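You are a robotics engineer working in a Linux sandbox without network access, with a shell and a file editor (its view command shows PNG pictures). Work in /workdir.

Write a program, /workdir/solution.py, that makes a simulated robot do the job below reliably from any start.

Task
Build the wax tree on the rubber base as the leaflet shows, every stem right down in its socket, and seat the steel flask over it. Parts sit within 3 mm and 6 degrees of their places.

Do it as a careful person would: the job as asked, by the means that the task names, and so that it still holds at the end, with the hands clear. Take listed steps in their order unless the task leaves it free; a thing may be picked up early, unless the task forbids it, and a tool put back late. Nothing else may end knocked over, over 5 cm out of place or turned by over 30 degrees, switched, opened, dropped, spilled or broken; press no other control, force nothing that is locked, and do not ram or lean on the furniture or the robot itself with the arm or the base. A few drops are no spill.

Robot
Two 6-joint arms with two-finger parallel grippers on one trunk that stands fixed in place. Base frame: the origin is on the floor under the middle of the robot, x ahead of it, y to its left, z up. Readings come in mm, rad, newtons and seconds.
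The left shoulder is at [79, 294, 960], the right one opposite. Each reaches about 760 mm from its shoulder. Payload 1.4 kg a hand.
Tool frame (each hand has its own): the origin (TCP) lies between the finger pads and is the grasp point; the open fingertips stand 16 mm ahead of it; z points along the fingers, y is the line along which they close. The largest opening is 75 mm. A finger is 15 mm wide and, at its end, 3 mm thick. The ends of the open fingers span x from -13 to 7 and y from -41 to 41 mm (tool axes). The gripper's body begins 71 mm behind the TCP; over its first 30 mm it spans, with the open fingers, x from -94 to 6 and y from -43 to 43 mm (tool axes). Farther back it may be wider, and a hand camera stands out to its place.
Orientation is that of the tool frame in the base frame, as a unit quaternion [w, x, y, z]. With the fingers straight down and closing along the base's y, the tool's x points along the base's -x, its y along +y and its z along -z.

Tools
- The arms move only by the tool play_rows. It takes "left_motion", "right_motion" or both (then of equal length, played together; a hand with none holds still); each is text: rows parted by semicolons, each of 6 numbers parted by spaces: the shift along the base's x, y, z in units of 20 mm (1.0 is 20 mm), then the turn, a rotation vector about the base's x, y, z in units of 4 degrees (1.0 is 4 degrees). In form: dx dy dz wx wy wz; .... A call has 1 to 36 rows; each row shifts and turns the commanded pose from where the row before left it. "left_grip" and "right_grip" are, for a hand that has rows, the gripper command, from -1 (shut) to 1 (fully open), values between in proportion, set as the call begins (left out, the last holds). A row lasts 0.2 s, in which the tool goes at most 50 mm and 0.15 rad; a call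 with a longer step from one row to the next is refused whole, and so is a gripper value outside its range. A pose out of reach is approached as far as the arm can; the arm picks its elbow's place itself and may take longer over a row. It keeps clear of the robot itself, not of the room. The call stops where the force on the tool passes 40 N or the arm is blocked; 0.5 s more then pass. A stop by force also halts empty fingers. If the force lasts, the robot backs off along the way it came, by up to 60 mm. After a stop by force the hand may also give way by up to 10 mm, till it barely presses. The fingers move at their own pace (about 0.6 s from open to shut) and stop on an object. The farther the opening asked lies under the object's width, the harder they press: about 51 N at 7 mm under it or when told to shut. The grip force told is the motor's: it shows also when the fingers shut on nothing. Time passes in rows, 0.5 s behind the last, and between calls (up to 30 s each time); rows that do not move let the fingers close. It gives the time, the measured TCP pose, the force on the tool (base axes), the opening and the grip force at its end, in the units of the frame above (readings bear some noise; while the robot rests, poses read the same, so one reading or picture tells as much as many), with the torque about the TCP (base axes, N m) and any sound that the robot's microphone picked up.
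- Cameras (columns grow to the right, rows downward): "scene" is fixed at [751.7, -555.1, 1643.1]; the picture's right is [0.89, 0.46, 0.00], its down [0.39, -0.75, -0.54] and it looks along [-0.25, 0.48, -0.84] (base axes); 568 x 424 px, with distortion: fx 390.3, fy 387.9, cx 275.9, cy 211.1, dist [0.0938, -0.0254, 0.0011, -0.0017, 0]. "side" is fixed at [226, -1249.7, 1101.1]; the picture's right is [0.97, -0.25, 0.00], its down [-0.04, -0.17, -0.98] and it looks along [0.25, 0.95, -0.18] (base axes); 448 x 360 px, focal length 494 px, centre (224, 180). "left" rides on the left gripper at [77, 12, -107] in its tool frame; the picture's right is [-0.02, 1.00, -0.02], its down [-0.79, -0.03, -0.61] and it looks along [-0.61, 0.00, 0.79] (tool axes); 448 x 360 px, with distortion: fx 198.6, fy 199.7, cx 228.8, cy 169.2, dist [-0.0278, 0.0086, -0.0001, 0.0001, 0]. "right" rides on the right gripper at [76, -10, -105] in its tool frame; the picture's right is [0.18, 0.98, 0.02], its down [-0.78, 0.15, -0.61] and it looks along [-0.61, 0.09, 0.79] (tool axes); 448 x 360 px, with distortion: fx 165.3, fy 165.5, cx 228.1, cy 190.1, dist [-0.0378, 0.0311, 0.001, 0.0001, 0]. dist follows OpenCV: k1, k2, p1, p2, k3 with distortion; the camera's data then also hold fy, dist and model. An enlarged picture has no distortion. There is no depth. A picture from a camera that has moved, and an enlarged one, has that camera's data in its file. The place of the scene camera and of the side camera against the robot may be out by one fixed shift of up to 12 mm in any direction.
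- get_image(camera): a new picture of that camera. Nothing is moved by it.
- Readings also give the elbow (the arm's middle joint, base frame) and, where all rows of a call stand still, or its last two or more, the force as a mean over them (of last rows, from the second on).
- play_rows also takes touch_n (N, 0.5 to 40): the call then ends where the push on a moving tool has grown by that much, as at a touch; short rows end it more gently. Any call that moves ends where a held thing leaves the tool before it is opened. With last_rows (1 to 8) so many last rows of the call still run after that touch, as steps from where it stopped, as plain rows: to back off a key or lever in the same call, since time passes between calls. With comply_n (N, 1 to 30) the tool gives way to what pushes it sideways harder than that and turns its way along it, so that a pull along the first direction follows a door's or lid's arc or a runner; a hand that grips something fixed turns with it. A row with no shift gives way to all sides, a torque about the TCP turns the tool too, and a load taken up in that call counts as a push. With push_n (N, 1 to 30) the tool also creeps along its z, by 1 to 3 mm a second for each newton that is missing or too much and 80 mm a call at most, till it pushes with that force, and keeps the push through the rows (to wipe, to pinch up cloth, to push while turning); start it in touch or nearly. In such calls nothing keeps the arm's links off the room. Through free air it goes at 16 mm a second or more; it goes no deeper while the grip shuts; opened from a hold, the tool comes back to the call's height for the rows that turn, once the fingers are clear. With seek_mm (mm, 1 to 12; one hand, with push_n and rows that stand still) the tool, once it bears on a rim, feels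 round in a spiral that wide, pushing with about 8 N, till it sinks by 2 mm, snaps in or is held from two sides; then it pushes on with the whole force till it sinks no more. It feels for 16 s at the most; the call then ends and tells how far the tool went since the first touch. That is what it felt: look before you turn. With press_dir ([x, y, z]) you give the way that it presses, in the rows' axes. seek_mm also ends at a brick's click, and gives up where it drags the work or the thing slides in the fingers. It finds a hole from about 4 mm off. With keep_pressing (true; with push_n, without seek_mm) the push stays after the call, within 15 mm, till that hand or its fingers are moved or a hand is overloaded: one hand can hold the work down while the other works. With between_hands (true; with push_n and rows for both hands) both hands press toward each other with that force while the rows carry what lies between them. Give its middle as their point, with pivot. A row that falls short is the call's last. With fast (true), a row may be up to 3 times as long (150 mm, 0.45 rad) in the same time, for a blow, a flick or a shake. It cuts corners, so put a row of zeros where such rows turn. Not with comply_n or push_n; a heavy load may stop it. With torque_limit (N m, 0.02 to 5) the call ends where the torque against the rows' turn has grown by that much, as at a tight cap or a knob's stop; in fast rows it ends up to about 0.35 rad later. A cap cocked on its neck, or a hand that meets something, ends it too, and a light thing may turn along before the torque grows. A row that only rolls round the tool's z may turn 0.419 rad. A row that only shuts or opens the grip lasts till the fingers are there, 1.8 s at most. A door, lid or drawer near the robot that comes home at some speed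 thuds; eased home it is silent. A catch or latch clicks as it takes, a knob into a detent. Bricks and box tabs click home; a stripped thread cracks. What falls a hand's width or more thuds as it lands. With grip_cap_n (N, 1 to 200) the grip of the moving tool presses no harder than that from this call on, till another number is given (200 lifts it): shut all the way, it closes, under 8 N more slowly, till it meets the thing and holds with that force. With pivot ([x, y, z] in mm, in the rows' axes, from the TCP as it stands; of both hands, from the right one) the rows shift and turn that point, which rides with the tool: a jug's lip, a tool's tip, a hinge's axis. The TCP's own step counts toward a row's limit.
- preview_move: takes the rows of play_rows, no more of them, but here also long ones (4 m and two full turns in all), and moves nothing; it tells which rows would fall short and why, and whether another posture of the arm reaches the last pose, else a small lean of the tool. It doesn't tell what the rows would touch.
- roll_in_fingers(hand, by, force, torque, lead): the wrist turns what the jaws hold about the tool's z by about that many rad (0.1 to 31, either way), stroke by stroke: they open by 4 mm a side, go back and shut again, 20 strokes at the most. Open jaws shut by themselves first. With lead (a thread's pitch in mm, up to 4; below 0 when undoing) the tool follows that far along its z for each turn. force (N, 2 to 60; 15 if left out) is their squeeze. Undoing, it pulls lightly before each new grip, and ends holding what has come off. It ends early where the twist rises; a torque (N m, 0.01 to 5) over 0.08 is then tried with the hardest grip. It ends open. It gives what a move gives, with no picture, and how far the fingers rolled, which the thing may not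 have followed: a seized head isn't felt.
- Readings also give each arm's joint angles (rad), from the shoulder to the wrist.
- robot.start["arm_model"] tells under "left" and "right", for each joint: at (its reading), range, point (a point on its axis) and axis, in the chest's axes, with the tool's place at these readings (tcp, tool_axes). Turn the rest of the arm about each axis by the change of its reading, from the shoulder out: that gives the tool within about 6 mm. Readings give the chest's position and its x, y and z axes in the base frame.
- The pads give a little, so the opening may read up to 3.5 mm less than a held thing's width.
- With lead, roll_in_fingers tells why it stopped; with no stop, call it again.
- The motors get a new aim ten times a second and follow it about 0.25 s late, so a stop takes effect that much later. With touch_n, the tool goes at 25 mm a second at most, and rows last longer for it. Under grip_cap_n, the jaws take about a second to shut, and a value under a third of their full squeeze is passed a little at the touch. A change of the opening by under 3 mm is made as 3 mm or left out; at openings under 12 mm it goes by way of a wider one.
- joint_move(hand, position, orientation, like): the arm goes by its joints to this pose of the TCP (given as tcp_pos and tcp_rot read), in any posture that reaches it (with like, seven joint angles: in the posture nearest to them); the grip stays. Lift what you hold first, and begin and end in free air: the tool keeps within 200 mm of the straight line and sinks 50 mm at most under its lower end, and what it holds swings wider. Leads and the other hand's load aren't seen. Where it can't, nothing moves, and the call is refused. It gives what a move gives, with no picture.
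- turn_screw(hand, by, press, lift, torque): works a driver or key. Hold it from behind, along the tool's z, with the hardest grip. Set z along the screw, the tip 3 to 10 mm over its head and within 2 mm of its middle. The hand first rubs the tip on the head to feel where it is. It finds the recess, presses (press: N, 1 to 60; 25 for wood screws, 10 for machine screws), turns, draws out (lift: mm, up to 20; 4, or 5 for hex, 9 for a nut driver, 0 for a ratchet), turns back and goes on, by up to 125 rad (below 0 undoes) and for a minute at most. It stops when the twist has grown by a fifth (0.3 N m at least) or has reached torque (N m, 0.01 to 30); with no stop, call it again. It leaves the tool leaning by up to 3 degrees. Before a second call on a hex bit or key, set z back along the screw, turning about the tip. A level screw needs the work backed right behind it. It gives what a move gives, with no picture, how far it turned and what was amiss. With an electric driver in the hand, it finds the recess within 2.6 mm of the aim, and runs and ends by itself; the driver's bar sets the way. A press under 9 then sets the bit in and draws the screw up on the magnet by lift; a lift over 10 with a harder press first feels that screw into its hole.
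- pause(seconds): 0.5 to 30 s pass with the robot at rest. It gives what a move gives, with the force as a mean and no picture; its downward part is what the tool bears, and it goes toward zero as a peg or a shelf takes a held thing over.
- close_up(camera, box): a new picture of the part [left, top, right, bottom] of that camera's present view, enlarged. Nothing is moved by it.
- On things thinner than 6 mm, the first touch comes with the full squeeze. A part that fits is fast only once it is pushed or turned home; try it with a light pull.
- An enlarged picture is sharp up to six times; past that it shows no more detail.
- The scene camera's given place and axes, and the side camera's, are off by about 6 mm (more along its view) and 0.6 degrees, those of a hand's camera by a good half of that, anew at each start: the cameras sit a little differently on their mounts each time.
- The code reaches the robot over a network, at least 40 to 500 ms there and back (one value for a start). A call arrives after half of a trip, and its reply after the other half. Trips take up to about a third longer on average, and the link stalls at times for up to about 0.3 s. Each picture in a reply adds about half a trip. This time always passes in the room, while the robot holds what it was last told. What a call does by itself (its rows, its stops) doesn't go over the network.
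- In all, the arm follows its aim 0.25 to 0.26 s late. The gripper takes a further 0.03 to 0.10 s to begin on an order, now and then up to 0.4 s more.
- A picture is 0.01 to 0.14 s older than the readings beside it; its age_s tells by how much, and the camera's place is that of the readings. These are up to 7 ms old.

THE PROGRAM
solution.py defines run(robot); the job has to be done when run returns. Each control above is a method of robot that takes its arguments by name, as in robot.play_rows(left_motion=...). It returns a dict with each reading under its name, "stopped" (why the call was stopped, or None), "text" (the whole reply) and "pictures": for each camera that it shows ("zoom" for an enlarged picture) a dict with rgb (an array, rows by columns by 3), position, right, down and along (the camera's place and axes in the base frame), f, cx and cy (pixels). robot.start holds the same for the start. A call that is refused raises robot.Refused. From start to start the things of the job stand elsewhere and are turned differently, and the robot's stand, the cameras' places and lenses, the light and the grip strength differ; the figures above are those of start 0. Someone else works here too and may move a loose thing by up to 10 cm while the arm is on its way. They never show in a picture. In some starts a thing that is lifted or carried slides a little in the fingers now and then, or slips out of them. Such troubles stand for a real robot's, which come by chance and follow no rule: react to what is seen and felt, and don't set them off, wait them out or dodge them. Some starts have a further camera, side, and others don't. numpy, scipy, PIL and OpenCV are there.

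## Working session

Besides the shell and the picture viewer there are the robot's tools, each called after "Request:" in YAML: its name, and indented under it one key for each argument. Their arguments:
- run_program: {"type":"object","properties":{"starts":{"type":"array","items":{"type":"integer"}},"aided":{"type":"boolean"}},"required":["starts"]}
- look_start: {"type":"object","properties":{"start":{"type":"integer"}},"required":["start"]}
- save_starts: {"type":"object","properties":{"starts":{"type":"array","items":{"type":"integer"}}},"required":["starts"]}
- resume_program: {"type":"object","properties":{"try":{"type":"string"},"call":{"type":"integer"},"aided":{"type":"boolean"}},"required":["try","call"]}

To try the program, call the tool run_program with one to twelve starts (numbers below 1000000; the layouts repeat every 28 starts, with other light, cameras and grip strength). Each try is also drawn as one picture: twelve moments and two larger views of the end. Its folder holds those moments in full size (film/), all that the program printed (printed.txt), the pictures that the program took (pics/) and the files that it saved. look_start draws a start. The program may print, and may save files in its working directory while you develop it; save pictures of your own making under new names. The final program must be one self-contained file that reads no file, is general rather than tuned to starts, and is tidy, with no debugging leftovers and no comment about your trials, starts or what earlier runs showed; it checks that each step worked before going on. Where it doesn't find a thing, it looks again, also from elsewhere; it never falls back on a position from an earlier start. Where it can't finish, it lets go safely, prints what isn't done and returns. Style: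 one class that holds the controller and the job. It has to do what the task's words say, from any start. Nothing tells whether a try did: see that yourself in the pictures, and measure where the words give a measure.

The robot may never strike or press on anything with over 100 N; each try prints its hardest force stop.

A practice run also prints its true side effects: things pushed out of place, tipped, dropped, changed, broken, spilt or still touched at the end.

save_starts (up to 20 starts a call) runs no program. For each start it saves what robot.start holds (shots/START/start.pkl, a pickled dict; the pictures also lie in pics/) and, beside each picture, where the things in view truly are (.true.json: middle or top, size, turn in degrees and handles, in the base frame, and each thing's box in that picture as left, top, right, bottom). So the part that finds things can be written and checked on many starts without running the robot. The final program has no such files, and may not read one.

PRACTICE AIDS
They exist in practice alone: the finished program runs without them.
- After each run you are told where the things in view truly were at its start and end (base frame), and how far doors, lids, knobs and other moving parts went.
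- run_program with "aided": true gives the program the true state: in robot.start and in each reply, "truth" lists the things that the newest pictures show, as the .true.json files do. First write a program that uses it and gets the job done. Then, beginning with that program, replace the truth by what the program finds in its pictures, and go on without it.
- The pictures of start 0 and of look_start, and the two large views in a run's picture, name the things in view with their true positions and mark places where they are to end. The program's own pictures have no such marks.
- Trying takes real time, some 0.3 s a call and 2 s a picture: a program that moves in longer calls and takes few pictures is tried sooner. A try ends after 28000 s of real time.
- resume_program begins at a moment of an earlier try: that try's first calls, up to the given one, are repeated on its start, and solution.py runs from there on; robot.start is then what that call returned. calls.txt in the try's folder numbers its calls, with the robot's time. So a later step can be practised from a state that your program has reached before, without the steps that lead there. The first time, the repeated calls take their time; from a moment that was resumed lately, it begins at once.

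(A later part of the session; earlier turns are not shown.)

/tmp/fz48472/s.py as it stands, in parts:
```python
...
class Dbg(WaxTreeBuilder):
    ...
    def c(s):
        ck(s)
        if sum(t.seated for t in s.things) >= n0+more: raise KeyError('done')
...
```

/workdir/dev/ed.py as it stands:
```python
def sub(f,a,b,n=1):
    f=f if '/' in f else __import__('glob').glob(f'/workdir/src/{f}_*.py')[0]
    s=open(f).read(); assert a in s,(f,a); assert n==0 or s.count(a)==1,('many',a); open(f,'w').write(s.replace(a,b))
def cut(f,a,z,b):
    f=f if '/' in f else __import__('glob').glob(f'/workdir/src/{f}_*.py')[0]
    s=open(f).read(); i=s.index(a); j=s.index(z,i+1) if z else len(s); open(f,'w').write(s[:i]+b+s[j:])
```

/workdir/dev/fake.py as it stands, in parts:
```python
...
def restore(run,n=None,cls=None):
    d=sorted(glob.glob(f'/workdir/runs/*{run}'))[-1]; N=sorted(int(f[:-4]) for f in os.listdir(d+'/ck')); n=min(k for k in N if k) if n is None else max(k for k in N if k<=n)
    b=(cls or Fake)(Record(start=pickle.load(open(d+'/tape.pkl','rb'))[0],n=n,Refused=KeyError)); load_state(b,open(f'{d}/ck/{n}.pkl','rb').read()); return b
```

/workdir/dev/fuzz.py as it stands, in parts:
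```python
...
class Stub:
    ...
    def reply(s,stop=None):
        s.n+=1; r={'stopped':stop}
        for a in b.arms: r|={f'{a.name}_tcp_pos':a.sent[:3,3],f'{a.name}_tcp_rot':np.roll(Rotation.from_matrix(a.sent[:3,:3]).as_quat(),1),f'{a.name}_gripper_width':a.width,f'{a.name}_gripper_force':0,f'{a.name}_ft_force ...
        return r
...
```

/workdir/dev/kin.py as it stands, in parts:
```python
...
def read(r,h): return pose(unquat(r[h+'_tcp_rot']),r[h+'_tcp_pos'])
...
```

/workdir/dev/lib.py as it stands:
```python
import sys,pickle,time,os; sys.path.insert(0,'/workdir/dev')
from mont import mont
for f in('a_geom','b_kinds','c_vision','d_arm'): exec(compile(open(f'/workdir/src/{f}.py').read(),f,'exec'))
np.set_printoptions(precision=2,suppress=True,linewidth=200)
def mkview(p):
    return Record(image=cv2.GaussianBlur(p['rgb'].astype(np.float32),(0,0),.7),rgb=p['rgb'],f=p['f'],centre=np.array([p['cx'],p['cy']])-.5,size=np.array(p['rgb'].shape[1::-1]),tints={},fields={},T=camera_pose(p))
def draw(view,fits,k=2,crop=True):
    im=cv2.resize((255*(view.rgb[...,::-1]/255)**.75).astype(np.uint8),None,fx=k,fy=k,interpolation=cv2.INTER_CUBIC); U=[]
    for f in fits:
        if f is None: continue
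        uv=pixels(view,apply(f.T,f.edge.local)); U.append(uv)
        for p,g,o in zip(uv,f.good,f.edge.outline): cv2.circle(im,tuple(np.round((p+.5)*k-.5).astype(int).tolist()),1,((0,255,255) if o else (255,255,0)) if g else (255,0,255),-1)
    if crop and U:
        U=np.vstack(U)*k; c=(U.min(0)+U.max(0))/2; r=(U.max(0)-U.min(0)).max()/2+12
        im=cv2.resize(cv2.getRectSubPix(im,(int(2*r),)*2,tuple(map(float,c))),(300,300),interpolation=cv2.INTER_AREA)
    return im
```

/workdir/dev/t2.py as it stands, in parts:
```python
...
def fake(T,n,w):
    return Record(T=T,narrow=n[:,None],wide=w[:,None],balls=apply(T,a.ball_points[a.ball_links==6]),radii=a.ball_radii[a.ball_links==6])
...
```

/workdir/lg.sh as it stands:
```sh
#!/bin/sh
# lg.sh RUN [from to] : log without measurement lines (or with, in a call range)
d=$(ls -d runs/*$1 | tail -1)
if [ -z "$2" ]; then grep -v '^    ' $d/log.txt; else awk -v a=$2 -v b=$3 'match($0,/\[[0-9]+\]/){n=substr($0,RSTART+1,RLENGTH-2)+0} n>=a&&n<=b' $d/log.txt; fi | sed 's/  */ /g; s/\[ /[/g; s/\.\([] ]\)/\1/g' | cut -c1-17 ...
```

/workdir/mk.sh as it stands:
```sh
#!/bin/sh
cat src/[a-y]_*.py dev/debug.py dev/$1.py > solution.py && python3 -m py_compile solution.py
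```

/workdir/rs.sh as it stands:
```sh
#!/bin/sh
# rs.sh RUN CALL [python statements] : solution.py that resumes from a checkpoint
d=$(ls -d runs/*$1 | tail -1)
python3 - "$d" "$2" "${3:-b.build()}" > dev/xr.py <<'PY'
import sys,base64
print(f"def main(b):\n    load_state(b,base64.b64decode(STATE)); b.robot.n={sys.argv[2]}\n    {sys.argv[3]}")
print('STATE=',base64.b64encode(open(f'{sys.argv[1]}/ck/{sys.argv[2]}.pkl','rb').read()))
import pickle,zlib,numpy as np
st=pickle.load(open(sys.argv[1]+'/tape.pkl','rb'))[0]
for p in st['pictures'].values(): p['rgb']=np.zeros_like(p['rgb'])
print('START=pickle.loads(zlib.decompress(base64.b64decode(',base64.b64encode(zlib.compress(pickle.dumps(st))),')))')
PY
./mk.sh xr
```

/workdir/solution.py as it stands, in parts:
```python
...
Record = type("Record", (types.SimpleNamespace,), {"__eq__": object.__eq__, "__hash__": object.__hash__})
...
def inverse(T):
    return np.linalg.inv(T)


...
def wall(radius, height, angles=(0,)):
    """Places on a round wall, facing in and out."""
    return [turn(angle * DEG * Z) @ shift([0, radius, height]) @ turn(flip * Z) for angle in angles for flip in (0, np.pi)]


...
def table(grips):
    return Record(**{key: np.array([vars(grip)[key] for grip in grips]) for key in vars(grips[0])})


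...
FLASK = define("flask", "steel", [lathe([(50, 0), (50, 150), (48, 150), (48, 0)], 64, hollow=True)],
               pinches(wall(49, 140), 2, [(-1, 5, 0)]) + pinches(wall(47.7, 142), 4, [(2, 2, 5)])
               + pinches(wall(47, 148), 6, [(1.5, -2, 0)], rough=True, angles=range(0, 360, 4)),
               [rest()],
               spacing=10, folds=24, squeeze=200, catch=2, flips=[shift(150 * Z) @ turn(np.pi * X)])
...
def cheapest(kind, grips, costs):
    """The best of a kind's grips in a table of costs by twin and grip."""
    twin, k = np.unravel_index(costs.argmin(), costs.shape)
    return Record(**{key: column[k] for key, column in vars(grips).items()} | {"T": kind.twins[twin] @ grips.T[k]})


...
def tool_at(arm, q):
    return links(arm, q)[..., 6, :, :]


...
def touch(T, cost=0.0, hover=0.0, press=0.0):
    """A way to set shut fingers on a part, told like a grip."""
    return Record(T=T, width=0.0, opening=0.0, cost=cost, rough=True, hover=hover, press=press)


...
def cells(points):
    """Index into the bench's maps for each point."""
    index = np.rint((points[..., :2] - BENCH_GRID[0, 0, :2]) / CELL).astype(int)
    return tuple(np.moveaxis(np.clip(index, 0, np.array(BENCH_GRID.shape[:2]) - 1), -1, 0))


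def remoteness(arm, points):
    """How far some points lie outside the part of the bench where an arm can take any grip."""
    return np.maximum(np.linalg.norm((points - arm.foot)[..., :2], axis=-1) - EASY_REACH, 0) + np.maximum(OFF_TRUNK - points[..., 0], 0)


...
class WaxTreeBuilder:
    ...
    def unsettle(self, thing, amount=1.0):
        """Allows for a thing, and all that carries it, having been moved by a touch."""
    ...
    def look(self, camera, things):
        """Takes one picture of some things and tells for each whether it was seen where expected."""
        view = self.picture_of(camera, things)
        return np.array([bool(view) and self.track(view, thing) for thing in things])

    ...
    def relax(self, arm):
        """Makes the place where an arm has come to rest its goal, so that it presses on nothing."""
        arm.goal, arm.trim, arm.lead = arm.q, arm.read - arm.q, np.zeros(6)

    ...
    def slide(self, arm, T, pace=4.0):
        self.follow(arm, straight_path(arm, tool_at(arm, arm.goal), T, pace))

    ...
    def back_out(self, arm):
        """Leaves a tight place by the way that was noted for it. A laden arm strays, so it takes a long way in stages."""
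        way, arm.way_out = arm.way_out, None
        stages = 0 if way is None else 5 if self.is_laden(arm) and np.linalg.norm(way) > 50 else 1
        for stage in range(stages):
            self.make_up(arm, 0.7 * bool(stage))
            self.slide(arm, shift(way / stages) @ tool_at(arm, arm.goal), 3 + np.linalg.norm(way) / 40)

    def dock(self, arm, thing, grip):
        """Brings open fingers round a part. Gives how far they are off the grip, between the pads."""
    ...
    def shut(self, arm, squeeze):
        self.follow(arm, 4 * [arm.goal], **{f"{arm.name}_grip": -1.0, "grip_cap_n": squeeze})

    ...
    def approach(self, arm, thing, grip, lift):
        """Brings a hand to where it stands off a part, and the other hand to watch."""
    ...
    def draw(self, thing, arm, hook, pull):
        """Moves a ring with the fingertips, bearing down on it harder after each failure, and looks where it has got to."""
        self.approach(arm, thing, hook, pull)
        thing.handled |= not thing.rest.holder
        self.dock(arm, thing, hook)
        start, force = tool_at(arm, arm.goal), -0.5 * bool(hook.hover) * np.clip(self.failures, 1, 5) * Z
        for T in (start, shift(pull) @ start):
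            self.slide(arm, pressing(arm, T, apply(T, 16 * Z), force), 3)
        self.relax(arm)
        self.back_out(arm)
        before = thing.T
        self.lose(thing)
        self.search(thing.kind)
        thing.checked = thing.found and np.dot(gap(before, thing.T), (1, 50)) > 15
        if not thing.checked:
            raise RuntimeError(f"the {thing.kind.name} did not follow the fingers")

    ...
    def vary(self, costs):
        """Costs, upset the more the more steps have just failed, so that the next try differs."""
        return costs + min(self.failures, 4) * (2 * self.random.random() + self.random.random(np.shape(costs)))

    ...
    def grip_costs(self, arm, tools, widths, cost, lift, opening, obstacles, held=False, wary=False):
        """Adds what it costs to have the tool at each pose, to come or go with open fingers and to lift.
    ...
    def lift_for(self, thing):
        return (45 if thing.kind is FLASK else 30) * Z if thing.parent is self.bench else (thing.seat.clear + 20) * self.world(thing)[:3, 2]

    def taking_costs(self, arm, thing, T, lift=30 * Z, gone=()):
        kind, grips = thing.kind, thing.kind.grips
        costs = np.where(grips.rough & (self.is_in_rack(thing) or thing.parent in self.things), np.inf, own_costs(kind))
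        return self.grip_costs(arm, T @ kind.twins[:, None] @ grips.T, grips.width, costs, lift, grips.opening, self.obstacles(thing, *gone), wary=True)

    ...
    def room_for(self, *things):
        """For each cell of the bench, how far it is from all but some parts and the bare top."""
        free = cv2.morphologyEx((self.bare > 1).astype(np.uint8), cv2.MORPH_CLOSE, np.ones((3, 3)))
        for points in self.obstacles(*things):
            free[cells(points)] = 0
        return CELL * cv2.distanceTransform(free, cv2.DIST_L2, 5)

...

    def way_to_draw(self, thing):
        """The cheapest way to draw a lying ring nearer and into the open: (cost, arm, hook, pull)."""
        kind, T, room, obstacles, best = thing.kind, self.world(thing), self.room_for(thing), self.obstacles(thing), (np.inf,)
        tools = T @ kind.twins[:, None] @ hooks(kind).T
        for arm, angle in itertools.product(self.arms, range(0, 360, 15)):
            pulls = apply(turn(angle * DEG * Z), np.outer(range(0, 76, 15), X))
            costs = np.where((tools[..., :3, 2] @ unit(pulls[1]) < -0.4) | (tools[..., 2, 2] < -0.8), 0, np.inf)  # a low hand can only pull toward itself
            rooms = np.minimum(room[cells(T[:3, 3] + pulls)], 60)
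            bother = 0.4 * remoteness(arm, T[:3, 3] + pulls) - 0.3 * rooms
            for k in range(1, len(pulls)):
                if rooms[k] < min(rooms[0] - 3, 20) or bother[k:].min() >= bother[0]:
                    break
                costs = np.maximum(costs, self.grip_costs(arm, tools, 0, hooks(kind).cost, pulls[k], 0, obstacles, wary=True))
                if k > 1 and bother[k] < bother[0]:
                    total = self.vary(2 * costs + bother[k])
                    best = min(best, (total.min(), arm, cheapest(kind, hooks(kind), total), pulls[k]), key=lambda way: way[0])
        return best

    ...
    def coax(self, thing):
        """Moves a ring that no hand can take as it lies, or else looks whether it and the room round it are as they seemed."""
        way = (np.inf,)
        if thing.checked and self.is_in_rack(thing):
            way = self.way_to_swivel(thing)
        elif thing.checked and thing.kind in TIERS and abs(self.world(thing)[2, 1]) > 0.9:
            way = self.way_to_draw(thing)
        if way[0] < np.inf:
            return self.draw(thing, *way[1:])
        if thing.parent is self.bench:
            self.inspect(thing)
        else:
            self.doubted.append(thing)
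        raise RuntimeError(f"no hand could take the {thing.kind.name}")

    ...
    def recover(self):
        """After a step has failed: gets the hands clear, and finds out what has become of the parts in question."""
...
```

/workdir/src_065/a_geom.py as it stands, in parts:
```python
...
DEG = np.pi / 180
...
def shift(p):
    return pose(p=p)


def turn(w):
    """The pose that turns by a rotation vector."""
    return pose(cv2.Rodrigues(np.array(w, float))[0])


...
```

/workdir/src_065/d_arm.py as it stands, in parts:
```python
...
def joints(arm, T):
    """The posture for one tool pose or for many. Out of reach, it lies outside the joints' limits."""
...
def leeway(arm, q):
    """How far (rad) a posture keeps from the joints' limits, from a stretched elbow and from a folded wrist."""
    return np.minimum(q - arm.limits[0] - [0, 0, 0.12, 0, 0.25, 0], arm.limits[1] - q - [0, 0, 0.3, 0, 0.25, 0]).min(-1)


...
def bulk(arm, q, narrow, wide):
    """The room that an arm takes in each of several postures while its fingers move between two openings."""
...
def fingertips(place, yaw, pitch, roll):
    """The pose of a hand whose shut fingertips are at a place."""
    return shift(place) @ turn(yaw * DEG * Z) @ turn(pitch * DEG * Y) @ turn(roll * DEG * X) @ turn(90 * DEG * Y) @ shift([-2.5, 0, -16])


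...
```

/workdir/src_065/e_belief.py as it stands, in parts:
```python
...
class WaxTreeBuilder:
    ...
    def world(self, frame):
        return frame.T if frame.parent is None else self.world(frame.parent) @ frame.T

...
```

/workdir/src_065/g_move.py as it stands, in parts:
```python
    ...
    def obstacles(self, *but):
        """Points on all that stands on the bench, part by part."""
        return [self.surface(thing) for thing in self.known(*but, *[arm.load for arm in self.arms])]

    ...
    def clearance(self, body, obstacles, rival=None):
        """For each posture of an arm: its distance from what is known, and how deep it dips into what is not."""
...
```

```bash
cd /workdir && sed -n 1,207p src/d_arm.py; ls runs/064_start25/ck | sort -n | head -4 | tr '\n' ' '; ls runs/060_start119/ck | sort -n | head -4 | tr '\n' ' '; ls -d runs/*start24
```

```text
# ---------------------------------------------------------------- the arms
# Joints are counted here as: heading, three pitches (down is positive), swing, roll; all 0 with the arm stretched ahead.

AXES = np.array([Z, Y, Y, Y, Z, X])
JOINT_OFFSET = np.array([0.012, 0.015, 0.015, 0.03, 0.03, 0.05])  # how far the joints may be from their readings
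JOINT_DRIFT = np.array([0.002, 0.006, 0.006, 0.006, 0.006, 0.006])  # how much that changes over a radian of travel
JOINT_PLAY = np.array([0.003, 0.0015, 0.0015, 0.004, 0.005, 0.006])  # how much of it is new after each move
STIFFNESS = np.array([80, 80, 80, 10, 10, 10]) * 1000  # N mm for each rad that a joint is off its aim
BALL = mesh(lathe([(0.5, -0.9), (1, -0.35), (1, 0.35), (0.5, 0.9)], 7))
PALM = np.array([(-94, -43, -101), (6, 43, -71)])
PALM_SHAPE = mesh(cuboid(*PALM))
PALM_STUDS = studs(PALM_SHAPE, 22)
FINGER_STUDS = np.vstack([points[(points[:, 2] > low) & (points[:, 2] <= high)] for points, low, high in
                          ((studs(fingers(20), 5), -2, 17), (studs(fingers(20), 10), -30, -2), (studs(fingers(20), 18), -72, -30))])
FINE_STUDS = studs(fingers(20), 3)[studs(fingers(20), 3)[:, 2] > -35]
GRAZE = np.interp(np.r_[FINGER_STUDS[:, 2], PALM_STUDS[:, 2]], (-40, 5), (0, 4))  # fingertips may come nearer to the bench
TRAVEL_PACE = 32.0
STANDOFF = 35.0
OPEN_TO_LEAVE = 13.0
PASSING_COST = 7.0  # of passing a part from hand to hand
RELAY_COST = 38.0  # of setting it down and fetching it anew
RUN_UP = np.array([0.012, 0.014, 0.014, 0.02, 0.02, 0.02])  # travel after which a joint has forgotten how it stood
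DETOURS = np.random.default_rng(0).normal(0, RUN_UP, (3000, 6))


def describe_arm(name, start):
    """An arm's link lengths, joint limits and bulk, from the robot's own data."""
    model, moving = start["arm_model"][name], [0, 1, 3, 4, 5, 6]
    chest = start["chest position"][2] * Z
    points, axes = np.array(model["point"])[moving] + chest, unit(np.array(model["axis"])[moving])
    tool = pose(Rotation.from_matrix(np.transpose(model["tool_axes"])).as_matrix(), model["tcp"] + chest)
    wrist = points[5] + axes[5] * (axes[5] @ (points[4] - points[5]))
    foot = np.r_[points[0, :2], points[1, 2]]
    arm = Record(name=name, foot=foot, wrist=apply(inverse(tool), wrist),
                 lengths=np.linalg.norm(np.diff([foot, *points[1:4], wrist], axis=0), axis=1))
    arm.flange = turn(90 * DEG * Y) @ shift(-arm.wrist)
    q = joints(arm, tool)
    sign = np.sign(np.einsum("kij,kj,ki->k", links(arm, q)[:6, :3, :3], AXES, axes))
    arm.limits = arm.ends = np.sort(q + sign * (np.array(model["range"]).T - model["at"])[:, moving], axis=0)
    arm.ends[0, 2] = max(arm.ends[0, 2], 0.03)
    arm.mount = inverse(tool_pose(start, name)) @ camera_pose(start["pictures"][name])
    camera = apply(arm.mount, -14 * Z)
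    balls = ([(1, x * X, 45) for x in np.linspace(0, arm.lengths[1], 6)]
             + [(2, k * arm.lengths[2] * X + (1 - k) * 55 * Z, 36) for k in np.linspace(0, 1, 8)]
             + [(3, arm.lengths[3] * k * X + z * Z, 36) for k, z in ((0.5, 0), (1, 0), (1, 50))]
             + [(6, np.array([-44, 0, -125]), 33), (6, camera, 18)]
             + [(6, camera * [k, k, 1], 10) for k in (0, 0.2, 0.4, 0.6, 0.8)])
    arm.ball_links, arm.ball_points, arm.ball_radii = map(np.array, zip(*balls))
    return arm


def tool_pose(reply, name):
    return pose(Rotation.from_quat(np.roll(reply[f"{name}_tcp_rot"], -1)).as_matrix(), reply[f"{name}_tcp_pos"])


def camera_pose(picture):
    axes = np.transpose([picture["right"], picture["down"], picture["along"]])
    return pose(Rotation.from_matrix(axes).as_matrix(), picture["position"])


def links(arm, q):
    """The frames of the six joints and of the tool, for one posture or for many."""
    T, frames = np.eye(4), []
    for k, offset in enumerate([arm.foot, *np.outer(arm.lengths, X), 0 * X]):
        K, angle = np.pad(skew(AXES[k]), (0, 1)), q[..., k, None, None]
        T = T @ (shift(offset) + np.sin(angle) * K + (1 - np.cos(angle)) * (K @ K))
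        frames.append(T)
    return np.stack(frames + [T @ arm.flange], axis=-3)


def tool_at(arm, q):
    return links(arm, q)[..., 6, :, :]


def tool_motion(arm, q):
    """How the tool is nudged by each joint."""
    frames = links(arm, q)
    frames = inverse(frames[6]) @ frames[:6]
    axes = np.einsum("kij,kj->ki", frames[:, :3, :3], AXES)
    return np.c_[np.cross(frames[:, :3, 3], axes), axes].T


def pressing(arm, T, point, force):
    """Where to aim so that a tool that is held up at T presses on a point with a force. A soft arm does not press the way it is aimed."""
    q = joints(arm, T)
    return tool_at(arm, q + force @ (adjoint(shift(-point) @ T) @ tool_motion(arm, q))[:3] / STIFFNESS)


def stretch(arm, q):
    """A measure of how much the shoulder bears in a posture."""
    return 90 + np.linalg.norm((links(arm, q)[5, :3, 3] - arm.foot)[:2])


def bend(arm, out, up, pitch):
    """The three pitch joints that bring the fourth joint so far out and up from the shoulder."""
    upper, lower = arm.lengths[1:3]
    cosine = (out ** 2 + up ** 2 - upper ** 2 - lower ** 2) / (2 * upper * lower)
    elbow = np.arccos(np.clip(cosine, -1, 1)) - np.maximum(cosine - 1, 0)
    shoulder = np.arctan2(-up, out) - np.arctan2(lower * np.sin(elbow), upper + lower * np.cos(elbow))
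    return shoulder, elbow, pitch - shoulder - elbow


def joints(arm, T):
    """The posture for one tool pose or for many. Out of reach, it lies outside the joints' limits."""
    x, y, z = np.moveaxis(T[..., :3, :3] @ arm.wrist + T[..., :3, 3] - arm.foot, -1, 0)
    heading = np.arctan2(y, x)
    c, s = np.cos(heading)[..., None], np.sin(heading)[..., None]
    ahead, aside, above = c * T[..., 0, :3] + s * T[..., 1, :3], c * T[..., 1, :3] - s * T[..., 0, :3], T[..., 2, :3]
    pitch = np.arctan2(-above[..., 2], ahead[..., 2])
    top = np.sin(pitch)[..., None] * ahead + np.cos(pitch)[..., None] * above
    pitches = bend(arm, np.hypot(x, y) - arm.lengths[0] - arm.lengths[3] * np.cos(pitch), z + arm.lengths[3] * np.sin(pitch), pitch)
    return np.stack([heading, *pitches, np.arcsin(np.clip(aside[..., 2], -1, 1)), np.arctan2(top[..., 1], -top[..., 0])], axis=-1)


def leeway(arm, q):
    """How far (rad) a posture keeps from the joints' limits, from a stretched elbow and from a folded wrist."""
    return np.minimum(q - arm.limits[0] - [0, 0, 0.12, 0, 0.25, 0], arm.limits[1] - q - [0, 0, 0.3, 0, 0.25, 0]).min(-1)


def overreach(arm, q):
    """How far (rad) the worst of some postures lies beyond the joints' limits."""
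    return np.maximum(arm.limits[0] - q, q - arm.limits[1]).max()


def bulk(arm, q, narrow, wide):
    """The room that an arm takes in each of several postures while its fingers move between two openings."""
    frames = links(arm, np.atleast_2d(q))
    carriers = frames[:, arm.ball_links]
    balls = np.einsum("nkij,kj->nki", carriers[..., :3, :3], arm.ball_points) + carriers[..., :3, 3]
    narrow, wide = (np.broadcast_to(width, len(frames))[:, None] for width in (narrow, wide))
    return Record(T=frames[:, 6], balls=balls, radii=arm.ball_radii, narrow=narrow, wide=wide)


def hand_studs(body):
    """Points on the fingers and the palm."""
    side = np.r_[np.sign(FINGER_STUDS[:, 1]), np.zeros(len(PALM_STUDS))]
    return apply(body.T, np.vstack([FINGER_STUDS, PALM_STUDS]) + (side * (body.wide / 2 - 10))[..., None] * Y)


def box_distance(dx, dy, dz):
    outside = np.sqrt(np.maximum(dx, 0) ** 2 + np.maximum(dy, 0) ** 2 + np.maximum(dz, 0) ** 2)
    return outside + np.minimum(np.maximum(np.maximum(dx, dy), dz), 0)


def hand_distance(body, points, which=slice(None)):
    """Distance of each point from the fingers and the palm, for each posture."""
    x, y, z = np.moveaxis(apply(inverse(body.T[which]), points), -1, 0)
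    y, least, thickness = np.abs(y), np.interp(z, FINGER[:, 0], FINGER[:, 1]), np.interp(z, FINGER[:, 0], FINGER[:, 2])
    finger = box_distance(np.maximum(0.77 * (least - x), x - 7),
                          np.maximum(body.narrow[which] / 2 - y, y - body.wide[which] / 2 - thickness), np.maximum(z - 16, -71 - z))
    return np.minimum(finger, box_distance(*[np.maximum(low - v, v - high) for v, low, high in zip((x, y, z), *PALM)]))


def open_hand(T, width, opening):
    """Hands at poses T whose fingers move between a width and that much more."""
    return Record(T=T, narrow=np.reshape(width, (-1, 1)), wide=np.reshape(width + opening, (-1, 1)))


@functools.lru_cache
def own_costs(kind):
    """What each grip costs by itself. It is no good if more of the hand than its pads touches the part."""
    grips, points = kind.grips, studs(kind.shape, kind.shape.radius / 12)
    spare = np.minimum(grips.opening - 9, 10)
    hands = open_hand(grips.T, grips.width + grips.opening - spare, spare)
    room = np.min([hand_distance(hands, share).min(1) for share in np.array_split(points, 16)], axis=0)
    return grips.cost + np.where(room > 1.2, 3 / np.clip(room, 1, 3), np.inf)


@functools.cache
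def relay_costs(kind):
    """What it costs to set a part down from each grip and to fetch it anew: more if the hand can't lay it down as it should lie."""
    dive = (kind.rests[0].T @ kind.twins[:, None] @ kind.grips.T)[..., 2, 2].min(0)
    return RELAY_COST * np.interp(dive, (-0.6, -0.3), (1, 2))


def fingertips(place, yaw, pitch, roll):
    """The pose of a hand whose shut fingertips are at a place."""
    return shift(place) @ turn(yaw * DEG * Z) @ turn(pitch * DEG * Y) @ turn(roll * DEG * X) @ turn(90 * DEG * Y) @ shift([-2.5, 0, -16])


def touch(T, cost=0.0, hover=0.0, press=0.0):
    """A way to set shut fingers on a part, told like a grip."""
    return Record(T=T, width=0.0, opening=0.0, cost=cost, rough=True, hover=hover, press=press)


@functools.cache
def hooks(kind):
    """Ways to draw a lying ring over the bench with shut fingertips: dipped steeply into its hole, or else pressed on its far wall."""
    points, ways = apply(turn(90 * DEG * X), studs(kind.shape, 1.5)), []
    for yaw, side in itertools.product(np.arange(0, 360, 10) * DEG, (1, -1)):
        for (pitch, place), roll in itertools.product(((57, (2, 0, 2.3)), (72, (0.7, 0, 1.2))), (12, 45)):
            ways.append(touch(turn(yaw * Z) @ fingertips(place, 0, pitch, side * roll), roll / 45, 9, 0.5))
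        for (far, cost), (pitch, roll) in itertools.product(((13.5, 8), (10.5, 11), (0, 28), (-8, 30)), ((26, 89), (29, 85), (35, 85), (35, 60), (45, 30))):
            T = turn(yaw * Z) @ fingertips([far, 0, 10], 0, pitch, side * roll)
            for _ in range(5):
                T[2, 3] -= hand_distance(open_hand(T[None], 0, 0), points).min()
            ways.append(touch(T, cost, 9, 3))
    ways = table(ways)
    ways.T = turn(-90 * DEG * X) @ ways.T
    return ways


# Ways to set shut fingertips before one side of a ring that stands in the rack, and the sense in which that swivels it on its stem.
PRODS = table([Record(sense=np.sign(x), **vars(touch(fingertips([x, -9, 0], *angles))))
               for x, *angles in itertools.product((-10, 10), (60, 90, 120), (25, 40, 55, 75), range(-90, 91, 45))])


0.pkl 108.pkl 110.pkl 124.pkl 0.pkl 168.pkl 171.pkl 176.pkl runs/022_start24
runs/033_start24
```

```bash
cd /workdir && export OMP_NUM_THREADS=1 OPENBLAS_NUM_THREADS=1 && cat > /tmp/r1.py <<'E'
exec(open('/workdir/dev/fake.py').read())
for run,ck in (('064_start25',108),('060_start119',168)):
    b=restore(run,ck); f=b.flask; c=b.world(f)[:3,3].copy(); c[2]=b.bench.T[2,3]
    arm=min(b.arms,key=lambda a:np.linalg.norm(a.foot-c)); d=(c-arm.foot); r=np.hypot(*d[:2]); head=np.arctan2(d[1],d[0])
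    print(run,arm.name,c.round(),round(r),arm.foot.round(),arm.lengths.round(),arm.wrist.round())
    F=shift(c)@turn(head*Z); obst=b.obstacles(f)
    for h in (20,35,50,65,80,100,120,140):
        out=[]
        for side in (1,-1):
            best=None
            for past in range(-20,31,2):
                P=[(yaw,pitch,roll) for yaw in (-10,-5,0,5,10) for pitch in range(0,45,4) for roll in range(-115,116,23)]
                a=past*DEG
                T=np.array([F@shift(h*Z)@turn(-side*a*Z)@fingertips([0,side*56,0],yaw,pitch,roll) for yaw,pitch,roll in P])
                q=joints(arm,T); ok=leeway(arm,q)>0.02
                if ok.any():
                    room,dip=b.clearance(bulk(arm,q[ok],0,0),obst); g=(room>2)
                    if g.any(): best=past,np.array(P)[ok][g][0].tolist(),round(dip[g].min())
            out.append(best)
        P=[(pitch,roll) for pitch in range(0,70,3) for roll in (0,)]
        T=np.array([F@fingertips([-33,0,h],0,p,ro) for p,ro in P]); q=joints(arm,T); ok=leeway(arm,q)>0.02
        room=b.clearance(bulk(arm,q,75,75),obst)[0]
        print(h,out,'chord',np.array(P)[ok&(room>2)][:,0])
E
python3 /tmp/r1.py
```

```text
064_start25 right [ 824. -294.  745.] 764 [  60. -300.  960.] [ 20. 264. 252.  74.] [ -44.   -0. -166.]
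20 [(0, [0, 16, 69], 3), (4, [5, 20, -92], 305)] chord []
35 [(4, [5, 12, 69], 0), (8, [0, 12, -92], 299)] chord [30]
50 [(8, [10, 8, 69], 313), (12, [-5, 8, -69], 275)] chord [24 27 30]
65 [(10, [5, 12, 46], 252), (16, [-10, 8, -69], 297)] chord [21 24 27 30]
80 [(18, [10, 16, 115], 302), (20, [-10, 12, -92], 293)] chord [15 18 21 24 27 30]
100 [(22, [5, 8, 92], 277), (22, [-10, 4, -92], 196)] chord [ 6  9 12 15 18 21 24 27]
120 [(24, [5, 8, 92], 207), (24, [-10, 0, -69], 145)] chord [ 0  3  6  9 12 15 18 21 24 27]
140 [(26, [10, 4, 92], 165), (26, [-10, 0, -69], 168)] chord [ 0  3  6  9 12 15 18 21 24 27]
060_start119 right [ 824. -222.  747.] 768 [  60. -300.  960.] [ 20. 264. 252.  74.] [ -44.    0. -166.]
20 [(0, [-10, 20, 92], 0), (0, [10, 20, -92], 0)] chord []
35 [(4, [-10, 12, 92], 0), (4, [0, 12, -92], 0)] chord []
50 [(8, [-5, 12, 92], 0), (8, [0, 8, -69], 0)] chord [27]
65 [(12, [0, 12, 92], 0), (12, [-5, 8, -69], 0)] chord [21 24 27]
80 [(14, [0, 4, 69], 0), (14, [-10, 4, -46], 0)] chord [15 18 21 24 27]
100 [(18, [5, 4, 69], 0), (18, [-10, 0, -46], 0)] chord [ 9 12 15 18 21 24 27]
120 [(22, [10, 8, 92], 0), (22, [-10, 8, -92], 0)] chord [ 0  3  6  9 12 15 18 21 24 27]
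140 [(22, [5, 4, 92], 0), (22, [-10, 0, -92], 0)] chord [ 0  3  6  9 12 15 18 21 24]
```

```bash
cd /workdir && cat > dev/xe.py <<'E'
def frame(b):
    f=b.flask; c=b.world(f)[:3,3].copy(); c[2]=b.bench.T[2,3]
    arm=min(b.arms,key=lambda a:np.linalg.norm(a.foot-c)); d=(c-arm.foot); print('flask',c.round(1),'r',np.hypot(*d[:2]).round(1),'tilt',b.world(f)[:3,2].round(3))
    return f,arm,shift(c)@turn(np.arctan2(d[1],d[0])*Z)
def relook(b,arm,f):
    b.unsettle(f,25); print('  seen',b.look(arm.camera,[f]),b.look(arm.other.camera,[f]),'F',arm.force); frame(b)
def chord(b):
    f,arm,F=frame(b); T=F@fingertips([-38,0,70],0,22,0)
    g=Record(T=inverse(b.world(f))@T,width=70.,opening=5.,cost=0,rough=True,hover=0,press=0)
    b.approach(arm,f,g,-30*F[:3,0]); print(b.dock(arm,f,g).round(1))
    b.slide(arm,shift(7*F[:3,0])@tool_at(arm,arm.goal),1.5); print('push',arm.force); relook(b,arm,f)
    b.shut(arm,25); print('shut',arm.width,b.reply[arm.name+'_gripper_force'],arm.force); 
    b.slide(arm,shift(-50*F[:3,0])@tool_at(arm,arm.goal),8); print('pulled',arm.width,arm.force); relook(b,arm,f)
def roll(b,side,h,past,pitch,ro,pull):
    f,arm,F=frame(b); T=F@shift(h*Z)@turn(-side*past*DEG*Z)@fingertips([0,side*58,0],0,pitch,ro)
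    g=touch(inverse(b.world(f))@T); pull=F[:3,:3]@[pull[0],-side*pull[1],0]
    b.approach(arm,f,g,pull); print(b.dock(arm,f,g).round(1)); T0=tool_at(arm,arm.goal)
    for k in (1,2,3):
        b.slide(arm,shift(pull*k/3)@T0,3); relook(b,arm,f)
    b.relax(arm); b.back_out(arm); relook(b,arm,f)
E
./rs.sh 060_start119 168 "chord(b)" && cat dev/xe.py >> solution.py && python3 -m py_compile solution.py
```

```text
(no output)
```

Request:
resume_program:
  try: "060_start119"
  call: 168

```text
start 119: the program ran to its end; ended at 177 s after 15 calls; force stops 0; side effects: none; picture: runs/066_start119/film.png
truly, at the start (base frame, mm): rubber sprue base middle [690.0, 5.0, 758.0], turned -71.0 degrees; square wax sprue middle [524.0, -101.0, 816.0], turned -179.0 degrees; wax sprue hub middle [410.0, 182.0, 764.0], turned -142.0 degrees; signet ring pattern middle [537.0, 245.0, 751.0], turned 153.0 degrees; signet ring pattern middle [552.0, 106.0, 751.0], turned -132.0 degrees; signet ring pattern middle [717.0, 228.0, 751.0], turned 2.0 degrees; signet ring pattern middle [380.0, 11.0, 751.0], turned 150.0 degrees; wax sprue hub middle [493.0, -4.0, 764.0], turned -19.0 degrees; wide band pattern middle [641.0, 362.0, 772.0], turned 55.0 degrees; wide band pattern middle [682.0, 226.0, 772.0], turned 180.0 degrees; wide band pattern middle [689.0, 314.0, 772.0], turned -93.0 degrees; wide band pattern middle [630.0, 230.0, 772.0], turned 101.0 degrees; wax sprue hub middle [531.0, -163.0, 764.0], turned 92.0 degrees; solitaire pattern middle [693.0, 357.0, 773.0], turned 36.0 degrees; solitaire pattern middle [634.0, 274.0, 773.0], turned 69.0 degrees; solitaire pattern middle [685.0, 270.0, 773.0], turned 38.0 degrees
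truly, at the end (base frame, mm): rubber sprue base middle [690.0, 5.0, 758.0], turned -71.0 degrees; square wax sprue middle [524.0, -101.0, 816.0], turned -179.0 degrees; wax sprue hub middle [410.0, 182.0, 764.0], turned -142.0 degrees; signet ring pattern middle [537.0, 245.0, 751.0], turned 153.0 degrees; signet ring pattern middle [552.0, 106.0, 751.0], turned -132.0 degrees; signet ring pattern middle [380.0, 11.0, 751.0], turned 150.0 degrees; wax sprue hub middle [493.0, -4.0, 764.0], turned -19.0 degrees; wide band pattern middle [641.0, 362.0, 772.0], turned 55.0 degrees; wide band pattern middle [682.0, 226.0, 772.0], turned 180.0 degrees; wide band pattern middle [689.0, 314.0, 772.0], turned -93.0 degrees; wide band pattern middle [630.0, 230.0, 772.0], turned 101.0 degrees; wax sprue hub middle [531.0, -163.0, 764.0], turned 92.0 degrees; solitaire pattern middle [634.0, 274.0, 773.0], turned 69.0 degrees; solitaire pattern middle [638.0, 318.0, 773.0], turned -109.0 degrees; steel casting flask middle [849.0, -217.0, 823.0], turned 114.0 degrees; sprue stand middle [524.0, -101.0, 762.0], turned -89.0 degrees
flask [ 823.7 -222.   747.2] r 767.6 tilt [-0. -0.  1.]
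[ 1.6 -1.4  0.  -0.  -0.  -0. ]
push [-3.4 -0.8  1.4]
  seen [ True] [ True] F [-3.4 -0.8  1.4]
flask [ 827.4 -221.5  747. ] r 771.4 tilt [-0. -0.  1.]
shut 0.0 0.0 [-2.7 -1.   1.4]
pulled 0.0 [ 3.1  0.  -0.6]
  seen [ True] [ True] F [ 3.1  0.  -0.6]
flask [ 842.4 -218.4  747.1] r 786.7 tilt [-0. -0.  1.]
seated 0 calls 183 time 32 wait 31 peak 204 MB
```

```bash
cd /workdir && ./rs.sh 060_start119 168 "roll(b,1,70,6,12,90,(-50,50)); roll(b,-1,60,15,12,-90,(-50,50))" && cat dev/xe.py >> solution.py && python3 -m py_compile solution.py
```

```text
(no output)
```

Request:
resume_program:
  try: "060_start119"
  call: 168

```text
start 119: the program ran to its end; ended at 171 s after 11 calls; force stops 0; side effects: none; picture: runs/067_start119/film.png
truly, at the start (base frame, mm): rubber sprue base middle [690.0, 5.0, 758.0], turned -71.0 degrees; square wax sprue middle [524.0, -101.0, 816.0], turned -179.0 degrees; wax sprue hub middle [410.0, 182.0, 764.0], turned -142.0 degrees; signet ring pattern middle [537.0, 245.0, 751.0], turned 153.0 degrees; signet ring pattern middle [552.0, 106.0, 751.0], turned -132.0 degrees; signet ring pattern middle [717.0, 228.0, 751.0], turned 2.0 degrees; signet ring pattern middle [380.0, 11.0, 751.0], turned 150.0 degrees; wax sprue hub middle [493.0, -4.0, 764.0], turned -19.0 degrees; wide band pattern middle [641.0, 362.0, 772.0], turned 55.0 degrees; wide band pattern middle [682.0, 226.0, 772.0], turned 180.0 degrees; wide band pattern middle [689.0, 314.0, 772.0], turned -93.0 degrees; wide band pattern middle [630.0, 230.0, 772.0], turned 101.0 degrees; wax sprue hub middle [531.0, -163.0, 764.0], turned 92.0 degrees; solitaire pattern middle [693.0, 357.0, 773.0], turned 36.0 degrees; solitaire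 pattern middle [634.0, 274.0, 773.0], turned 69.0 degrees; solitaire pattern middle [685.0, 270.0, 773.0], turned 38.0 degrees
truly, at the end (base frame, mm): rubber sprue base middle [690.0, 5.0, 758.0], turned -71.0 degrees; square wax sprue middle [524.0, -101.0, 816.0], turned -179.0 degrees; wax sprue hub middle [410.0, 182.0, 764.0], turned -142.0 degrees; signet ring pattern middle [537.0, 245.0, 751.0], turned 153.0 degrees; signet ring pattern middle [552.0, 106.0, 751.0], turned -132.0 degrees; signet ring pattern middle [717.0, 228.0, 751.0], turned 2.0 degrees; signet ring pattern middle [380.0, 11.0, 751.0], turned 150.0 degrees; wax sprue hub middle [493.0, -4.0, 764.0], turned -19.0 degrees; wide band pattern middle [641.0, 362.0, 772.0], turned 55.0 degrees; wide band pattern middle [682.0, 226.0, 772.0], turned 180.0 degrees; wide band pattern middle [689.0, 314.0, 772.0], turned -93.0 degrees; wide band pattern middle [630.0, 230.0, 772.0], turned 101.0 degrees; wax sprue hub middle [531.0, -163.0, 764.0], turned 92.0 degrees; solitaire pattern middle [693.0, 357.0, 773.0], turned 36.0 degrees; solitaire pattern middle [634.0, 274.0, 773.0], turned 69.0 degrees; solitaire pattern middle [685.0, 270.0, 773.0], turned 38.0 degrees
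flask [ 823.7 -222.   747.2] r 767.6 tilt [-0. -0.  1.]
RuntimeError: the right arm does not reach that far
seated 0 calls 179 time 25 wait 24 peak 205 MB
```

```bash
cd /workdir && sed -n 208,343p src/d_arm.py; ./lg.sh 067_start119 | cut -c1-150 | head -12
```

```text
def may_pass(thing):
    """Whether a part may go from hand to hand: a ring always, another wax part only if it has fallen over."""
    return thing.kind in TIERS or thing.kind not in BULKY and thing.rest.T[2, 2] < 0.95


def passing_costs(giver, kind, held, width, opening):
    """What it costs the other hand, for each twin of each grip, to take over a part that a hand holds like this."""
    tools = (held @ kind.twins[:, None] @ kind.grips.T).reshape(-1, 4, 4)
    cost = np.resize(np.where(kind.grips.hover > 0, np.inf, own_costs(kind)), len(tools))
    cost += np.interp(tools[:, 2, 2], (-0.85, -0.5, 0.5), (4, 0, 0), np.inf, np.inf)  # the wrists can't turn the hands to face each other
    points = [FINE_STUDS + np.sign(FINE_STUDS) * Y * (span / 2 - 10) for span in (width, width + opening)]
    points = np.vstack(points + [hand_studs(open_hand(np.eye(4), width, 0))[0]])
    margins = np.interp(points[:, 2], (-50, -30), (16, 0))
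    for back, stride, weight in ((0, 9, 0), (0, 1, 12), (12, 1, 4)):
        live = np.isfinite(cost)
        poses = tools[live] @ shift(-back * Z)
        taker = open_hand(poses, *[np.resize(span, len(live))[live] for span in (kind.grips.width, kind.grips.opening)])
        room = (hand_distance(taker, points[::stride]) - margins[::stride]).min(1)
        for body, owner in ((taker, giver), (open_hand(inverse(poses), width, opening), giver.other)):
            carried = owner.ball_links == 6
            room = np.minimum(room, (hand_distance(body, owner.ball_points[carried]) - owner.ball_radii[carried] - 6).min(1))
        cost[live] += np.where(room > 2, weight / np.clip(room, 1, 10), np.inf)
    return cost.reshape(len(kind.twins), -1)


@functools.cache
def passing_table(giver, kind, k):
    return passing_costs(giver, kind, inverse(kind.grips.T[k]), kind.grips.width[k], min(kind.grips.opening[k], OPEN_TO_LEAVE)).min(0)


def onward_costs(arm, thing, taking, fitting):
    """What it costs to seat a part from each grip of a hand, given both hands' fitting costs. Grips that are cheap to take may pass it on."""
    kind, onward = thing.kind, fitting[arm].copy()
    for k in np.argsort(taking)[:80 * may_pass(thing)]:
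        if taking[k] + PASSING_COST + 4 + fitting[arm.other].min() < (taking + onward).min():
            onward[k] = min(onward[k], PASSING_COST + (passing_table(arm, kind, k) + fitting[arm.other]).min())
    return onward


def arm_distance(body, points):
    """Distance of the arm's links and of its camera from the nearest of some points, for each posture."""
    return (KDTree(points).query(body.balls, distance_upper_bound=120)[0] - body.radii).min(1)


def arms_distance(body, rival):
    """Distance between an arm in each of its postures and the other arm in any of its postures."""
    guard = body.radii + np.where(np.arange(len(body.radii)) < 17, 38, 6)
    room = (KDTree(hand_studs(rival).reshape(-1, 3)).query(body.balls, distance_upper_bound=150)[0] - guard).min(1)
    for centres in rival.balls:
        between_balls = np.linalg.norm(body.balls[:, :, None] - centres, axis=-1) - (body.radii + guard)[:, None] / 2
        room = np.minimum(room, (np.minimum(between_balls.min(1), hand_distance(body, centres)) - guard).min(1))
    return room


def trunk_distance(body):
    """Distance of an arm's wrist and hand from the robot's trunk and from its own upper arm."""
    centres = np.concatenate([body.balls[:, 14:], apply(body.T, [(0, 0, -15), (-44, 0, -75)])], axis=1)
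    beam = np.hypot(np.maximum(centres[..., 0] - 165, 0), np.maximum(centres[..., 2] - 950, 0))
    own = (np.linalg.norm(centres[:, :, None] - body.balls[:, None, :8], axis=-1) - body.radii[:8]).min(2)
    return (np.minimum(np.minimum(beam, own), centres[..., 0] - 50) - np.r_[body.radii[14:], 45, 70]).min(1)


def lookouts(arm, random):
    """Many postures from which an arm's camera might watch, with the camera's pose in each."""
    heading, out, up, pitch, swing, roll = random.uniform([-1.4, 80, -130, -0.3, -1.2, -1.9], [1.4, 480, 330, 2.1, 1.2, 1.9], (16000, 6)).T
    q = np.stack([heading, *bend(arm, out, up, pitch), swing, roll], axis=-1)
    q = q[leeway(arm, q) > 0.12]
    q = q[trunk_distance(bulk(arm, q, 0, 75)) > 25]
    return Record(q=q, eye=tool_at(arm, q) @ arm.mount)


def raised(arm, q, height, drawn_in):
    """A posture with the tool lifted to at least some height and drawn toward the shoulder."""
    frames = links(arm, q)
    x, y, up = frames[3, :3, 3] - frames[1, :3, 3]
    up += max(height - frames[6, 2, 3], 0)
    longest = max(np.linalg.norm(frames[3, :3, 3] - frames[1, :3, 3]), 0.98 * arm.lengths[1:3].sum())
    out = min(max(np.hypot(x, y) - drawn_in, min(np.hypot(x, y), 150)), np.sqrt(max(longest ** 2 - up ** 2, 0)))
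    return np.clip(np.r_[q[0], bend(arm, out, up, q[1:4].sum()), q[4:]], arm.limits[0] + 0.08, arm.limits[1] - 0.08)


def run_up_for(arm, T, way):
    """Where the joints start from to come to T against way: each travels far enough to forget how it stood."""
    q = joints(arm, T)
    straight = joints(arm, shift(way) @ T) - q
    starts = np.sign(straight + DETOURS) * np.maximum(np.abs(straight + DETOURS), RUN_UP)
    return starts[np.linalg.norm((starts - straight) @ tool_motion(arm, q).T * [1, 1, 1, 70, 70, 70], axis=1).argmin()]


def eased_path(arm, stops, pace):
    """Postures, one a row, that lead through some stops and slow down at each. pace is in mm a row."""
    path = [stops[0]]
    for a, b in itertools.pairwise(stops):
        poses = tool_at(arm, np.linspace(a, b, 9))
        length = 8 * max(max(distance, 280 * angle) for distance, angle in map(gap, poses, poses[1:]))
        share = np.linspace(0, 1, int(np.ceil(1.5 * (length - 0.1) / pace)) + 1)[1:, None]
        path += list(a + (b - a) * share ** 2 * (3 - 2 * share))


def straight_path(arm, A, B, pace):
    """Postures, one a row, that take the tool straight from A to B."""
    distance, angle = gap(A, B)
    rows = int(max(distance, 150 * angle) / pace) + 1
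    return joints(arm, np.array([between(A, B, (row + 1) / rows) for row in range(rows)]))


# ---------------------------------------------------------------- the bench

BENCH_HEIGHT = 740.0  # where the search for the bench's top begins
HANDY_PLACE = 380 * X  # where both arms work with ease
EASY_REACH = 590.0
OFF_TRUNK = 290.0  # from how far ahead the trunk leaves room for any grip
CELL = 5.0
LEVELS = np.r_[0, RACK_HEIGHT, 40:361:20]  # heights at which the room over the bench is charted
BENCH_GRID = np.stack(np.meshgrid(np.arange(100, 1000, CELL), np.arange(-750, 750, CELL), [0.0], indexing="ij"), axis=-1)[:, :, 0]


def cells(points):
    """Index into the bench's maps for each point."""
    index = np.rint((points[..., :2] - BENCH_GRID[0, 0, :2]) / CELL).astype(int)
    return tuple(np.moveaxis(np.clip(index, 0, np.array(BENCH_GRID.shape[:2]) - 1), -1, 0))


def remoteness(arm, points):
    """How far some points lie outside the part of the bench where an arm can take any grip."""
    return np.maximum(np.linalg.norm((points - arm.foot)[..., :2], axis=-1) - EASY_REACH, 0) + np.maximum(OFF_TRUNK - points[..., 0], 0)


def beyond_front_edge(bare):
    """The cells between the robot and the bench: its edge is the straight line along which the bare top ends most often."""
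    columns = np.flatnonzero(bare.any(0))
    front = bare.argmax(0)[columns]
    lines = front[:-25, None] + ((front[25:] - front[:-25]) / (columns[25:] - columns[:-25]))[:, None] * (np.arange(bare.shape[1]) - columns[:-25, None])
    ahead = lines[:, columns] - front
    return np.arange(len(bare))[:, None] < lines[np.argmax((np.abs(ahead) < 2).sum(1) - (ahead > 3).sum(1))] + 3
DRAW flask [824 -222 822] right 0.0 [-0 1 -0.2 -55.5 -68.3 30.5] pitch 12 [-45 -55 0]
 dock [173] 0 [-0.7 -11.5 -34.5] [1 -0 0] F [-4 -0 2]
 dock [176] 0.0 [6.9 0.7 -12.1] [-1 2 0] F [-4 1 2]
 dock [179] 0.0 [-1 -40.5 -9.5] [4 1 -1] F [-0 -0 1]
Traceback (most recent call last):
 File "solution.py", line 2565, in run
 File "solution.py", line 2582, in main
 File "solution.py", line 2601, in roll
 File "solution.py", line 1708, in dock
 File "solution.py", line 1676, in come_again
 File "solution.py", line 1561, in follow
RuntimeError: the right arm does not reach that far
```

```bash
cd /workdir && export OMP_NUM_THREADS=1 OPENBLAS_NUM_THREADS=1 && grep -c "STROKES" src/*.py | grep -v ':0'; python3 - <<'E'
exec(open('/workdir/dev/ed.py').read())
sub('d','''

def may_pass(thing):''','''
# Ways to set the flat side of shut fingers by the flask's wall. The higher that is, the sooner a push tips it.
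STROKES = table([touch(turn(yaw * DEG * Z) @ fingertips([4, 62 * side, height], 0, pitch, -side * roll), (height / 20) ** 2)
                 for side, yaw, height, pitch, roll in itertools.product((1, -1), (0, 5, 10), (45, 60, 75), range(5, 31, 5), (70, 90))])


def may_pass(thing):''')
sub('i','''    def way_to_draw(self, thing):''','''    def way_to_roll(self, thing):
        """The cheapest way to roll the flask nearer on its foot, by a slanting stroke along its side: (cost, arm, stroke, pull)."""
        T, room, ways = self.world(thing), self.room_for(thing), []
        tools = T @ thing.kind.twins[:, None] @ STROKES.T
        pulls = 45 * (tools[..., :3, 0] - tools[..., :3, 2]) * [1, 1, 0]
        ends = T[:3, 3] + 0.7 * pulls
        for arm in self.arms:
            gains = remoteness(arm, T[:3, 3]) - remoteness(arm, ends)
            costs = np.where(gains > 15, 60 - gains + np.maximum(58 - room[cells(ends)], 0), np.inf) + STROKES.cost
            costs = self.vary(self.grip_costs(arm, tools, 0, costs, 0 * Z, 0, self.obstacles(thing), wary=True))
            ways.append((costs.min(), arm, cheapest(thing.kind, STROKES, costs), pulls.reshape(-1, 3)[costs.argmin()]))
        return min(ways, key=lambda way: way[0])

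    def way_to_draw(self, thing):''')
sub('j','''            way = self.way_to_draw(thing)
''','''            way = self.way_to_draw(thing)
        elif thing.checked and thing.kind is FLASK and abs(self.world(thing)[2, 2]) > 0.9:
            way = self.way_to_roll(thing)
''')
sub('j','"""Moves a ring that no hand can take as it lies,','"""Moves a part that no hand can take as it lies,')
sub('h','"""Moves a ring with the fingertips, bearing down on it harder','"""Moves a part with the fingertips, bearing down on a lying ring harder')
E
./rs.sh 060_start119 168 "flask_only(b)" && cat >> dev/xe.py <<'E'
def flask_only(b):
    for k in range(8):
        frame(b); f=b.flask
        c=min(b.taking_costs(a,f,b.world(f),b.lift_for(f)).min() for a in b.arms); print('take',c)
        if c<np.inf: break
        try: b.coax(f)
        except RuntimeError as e: print(e); b.failures+=1; b.recover()
E
cat dev/xe.py >> solution.py && python3 -m py_compile solution.py
```

```text
(no output)
```

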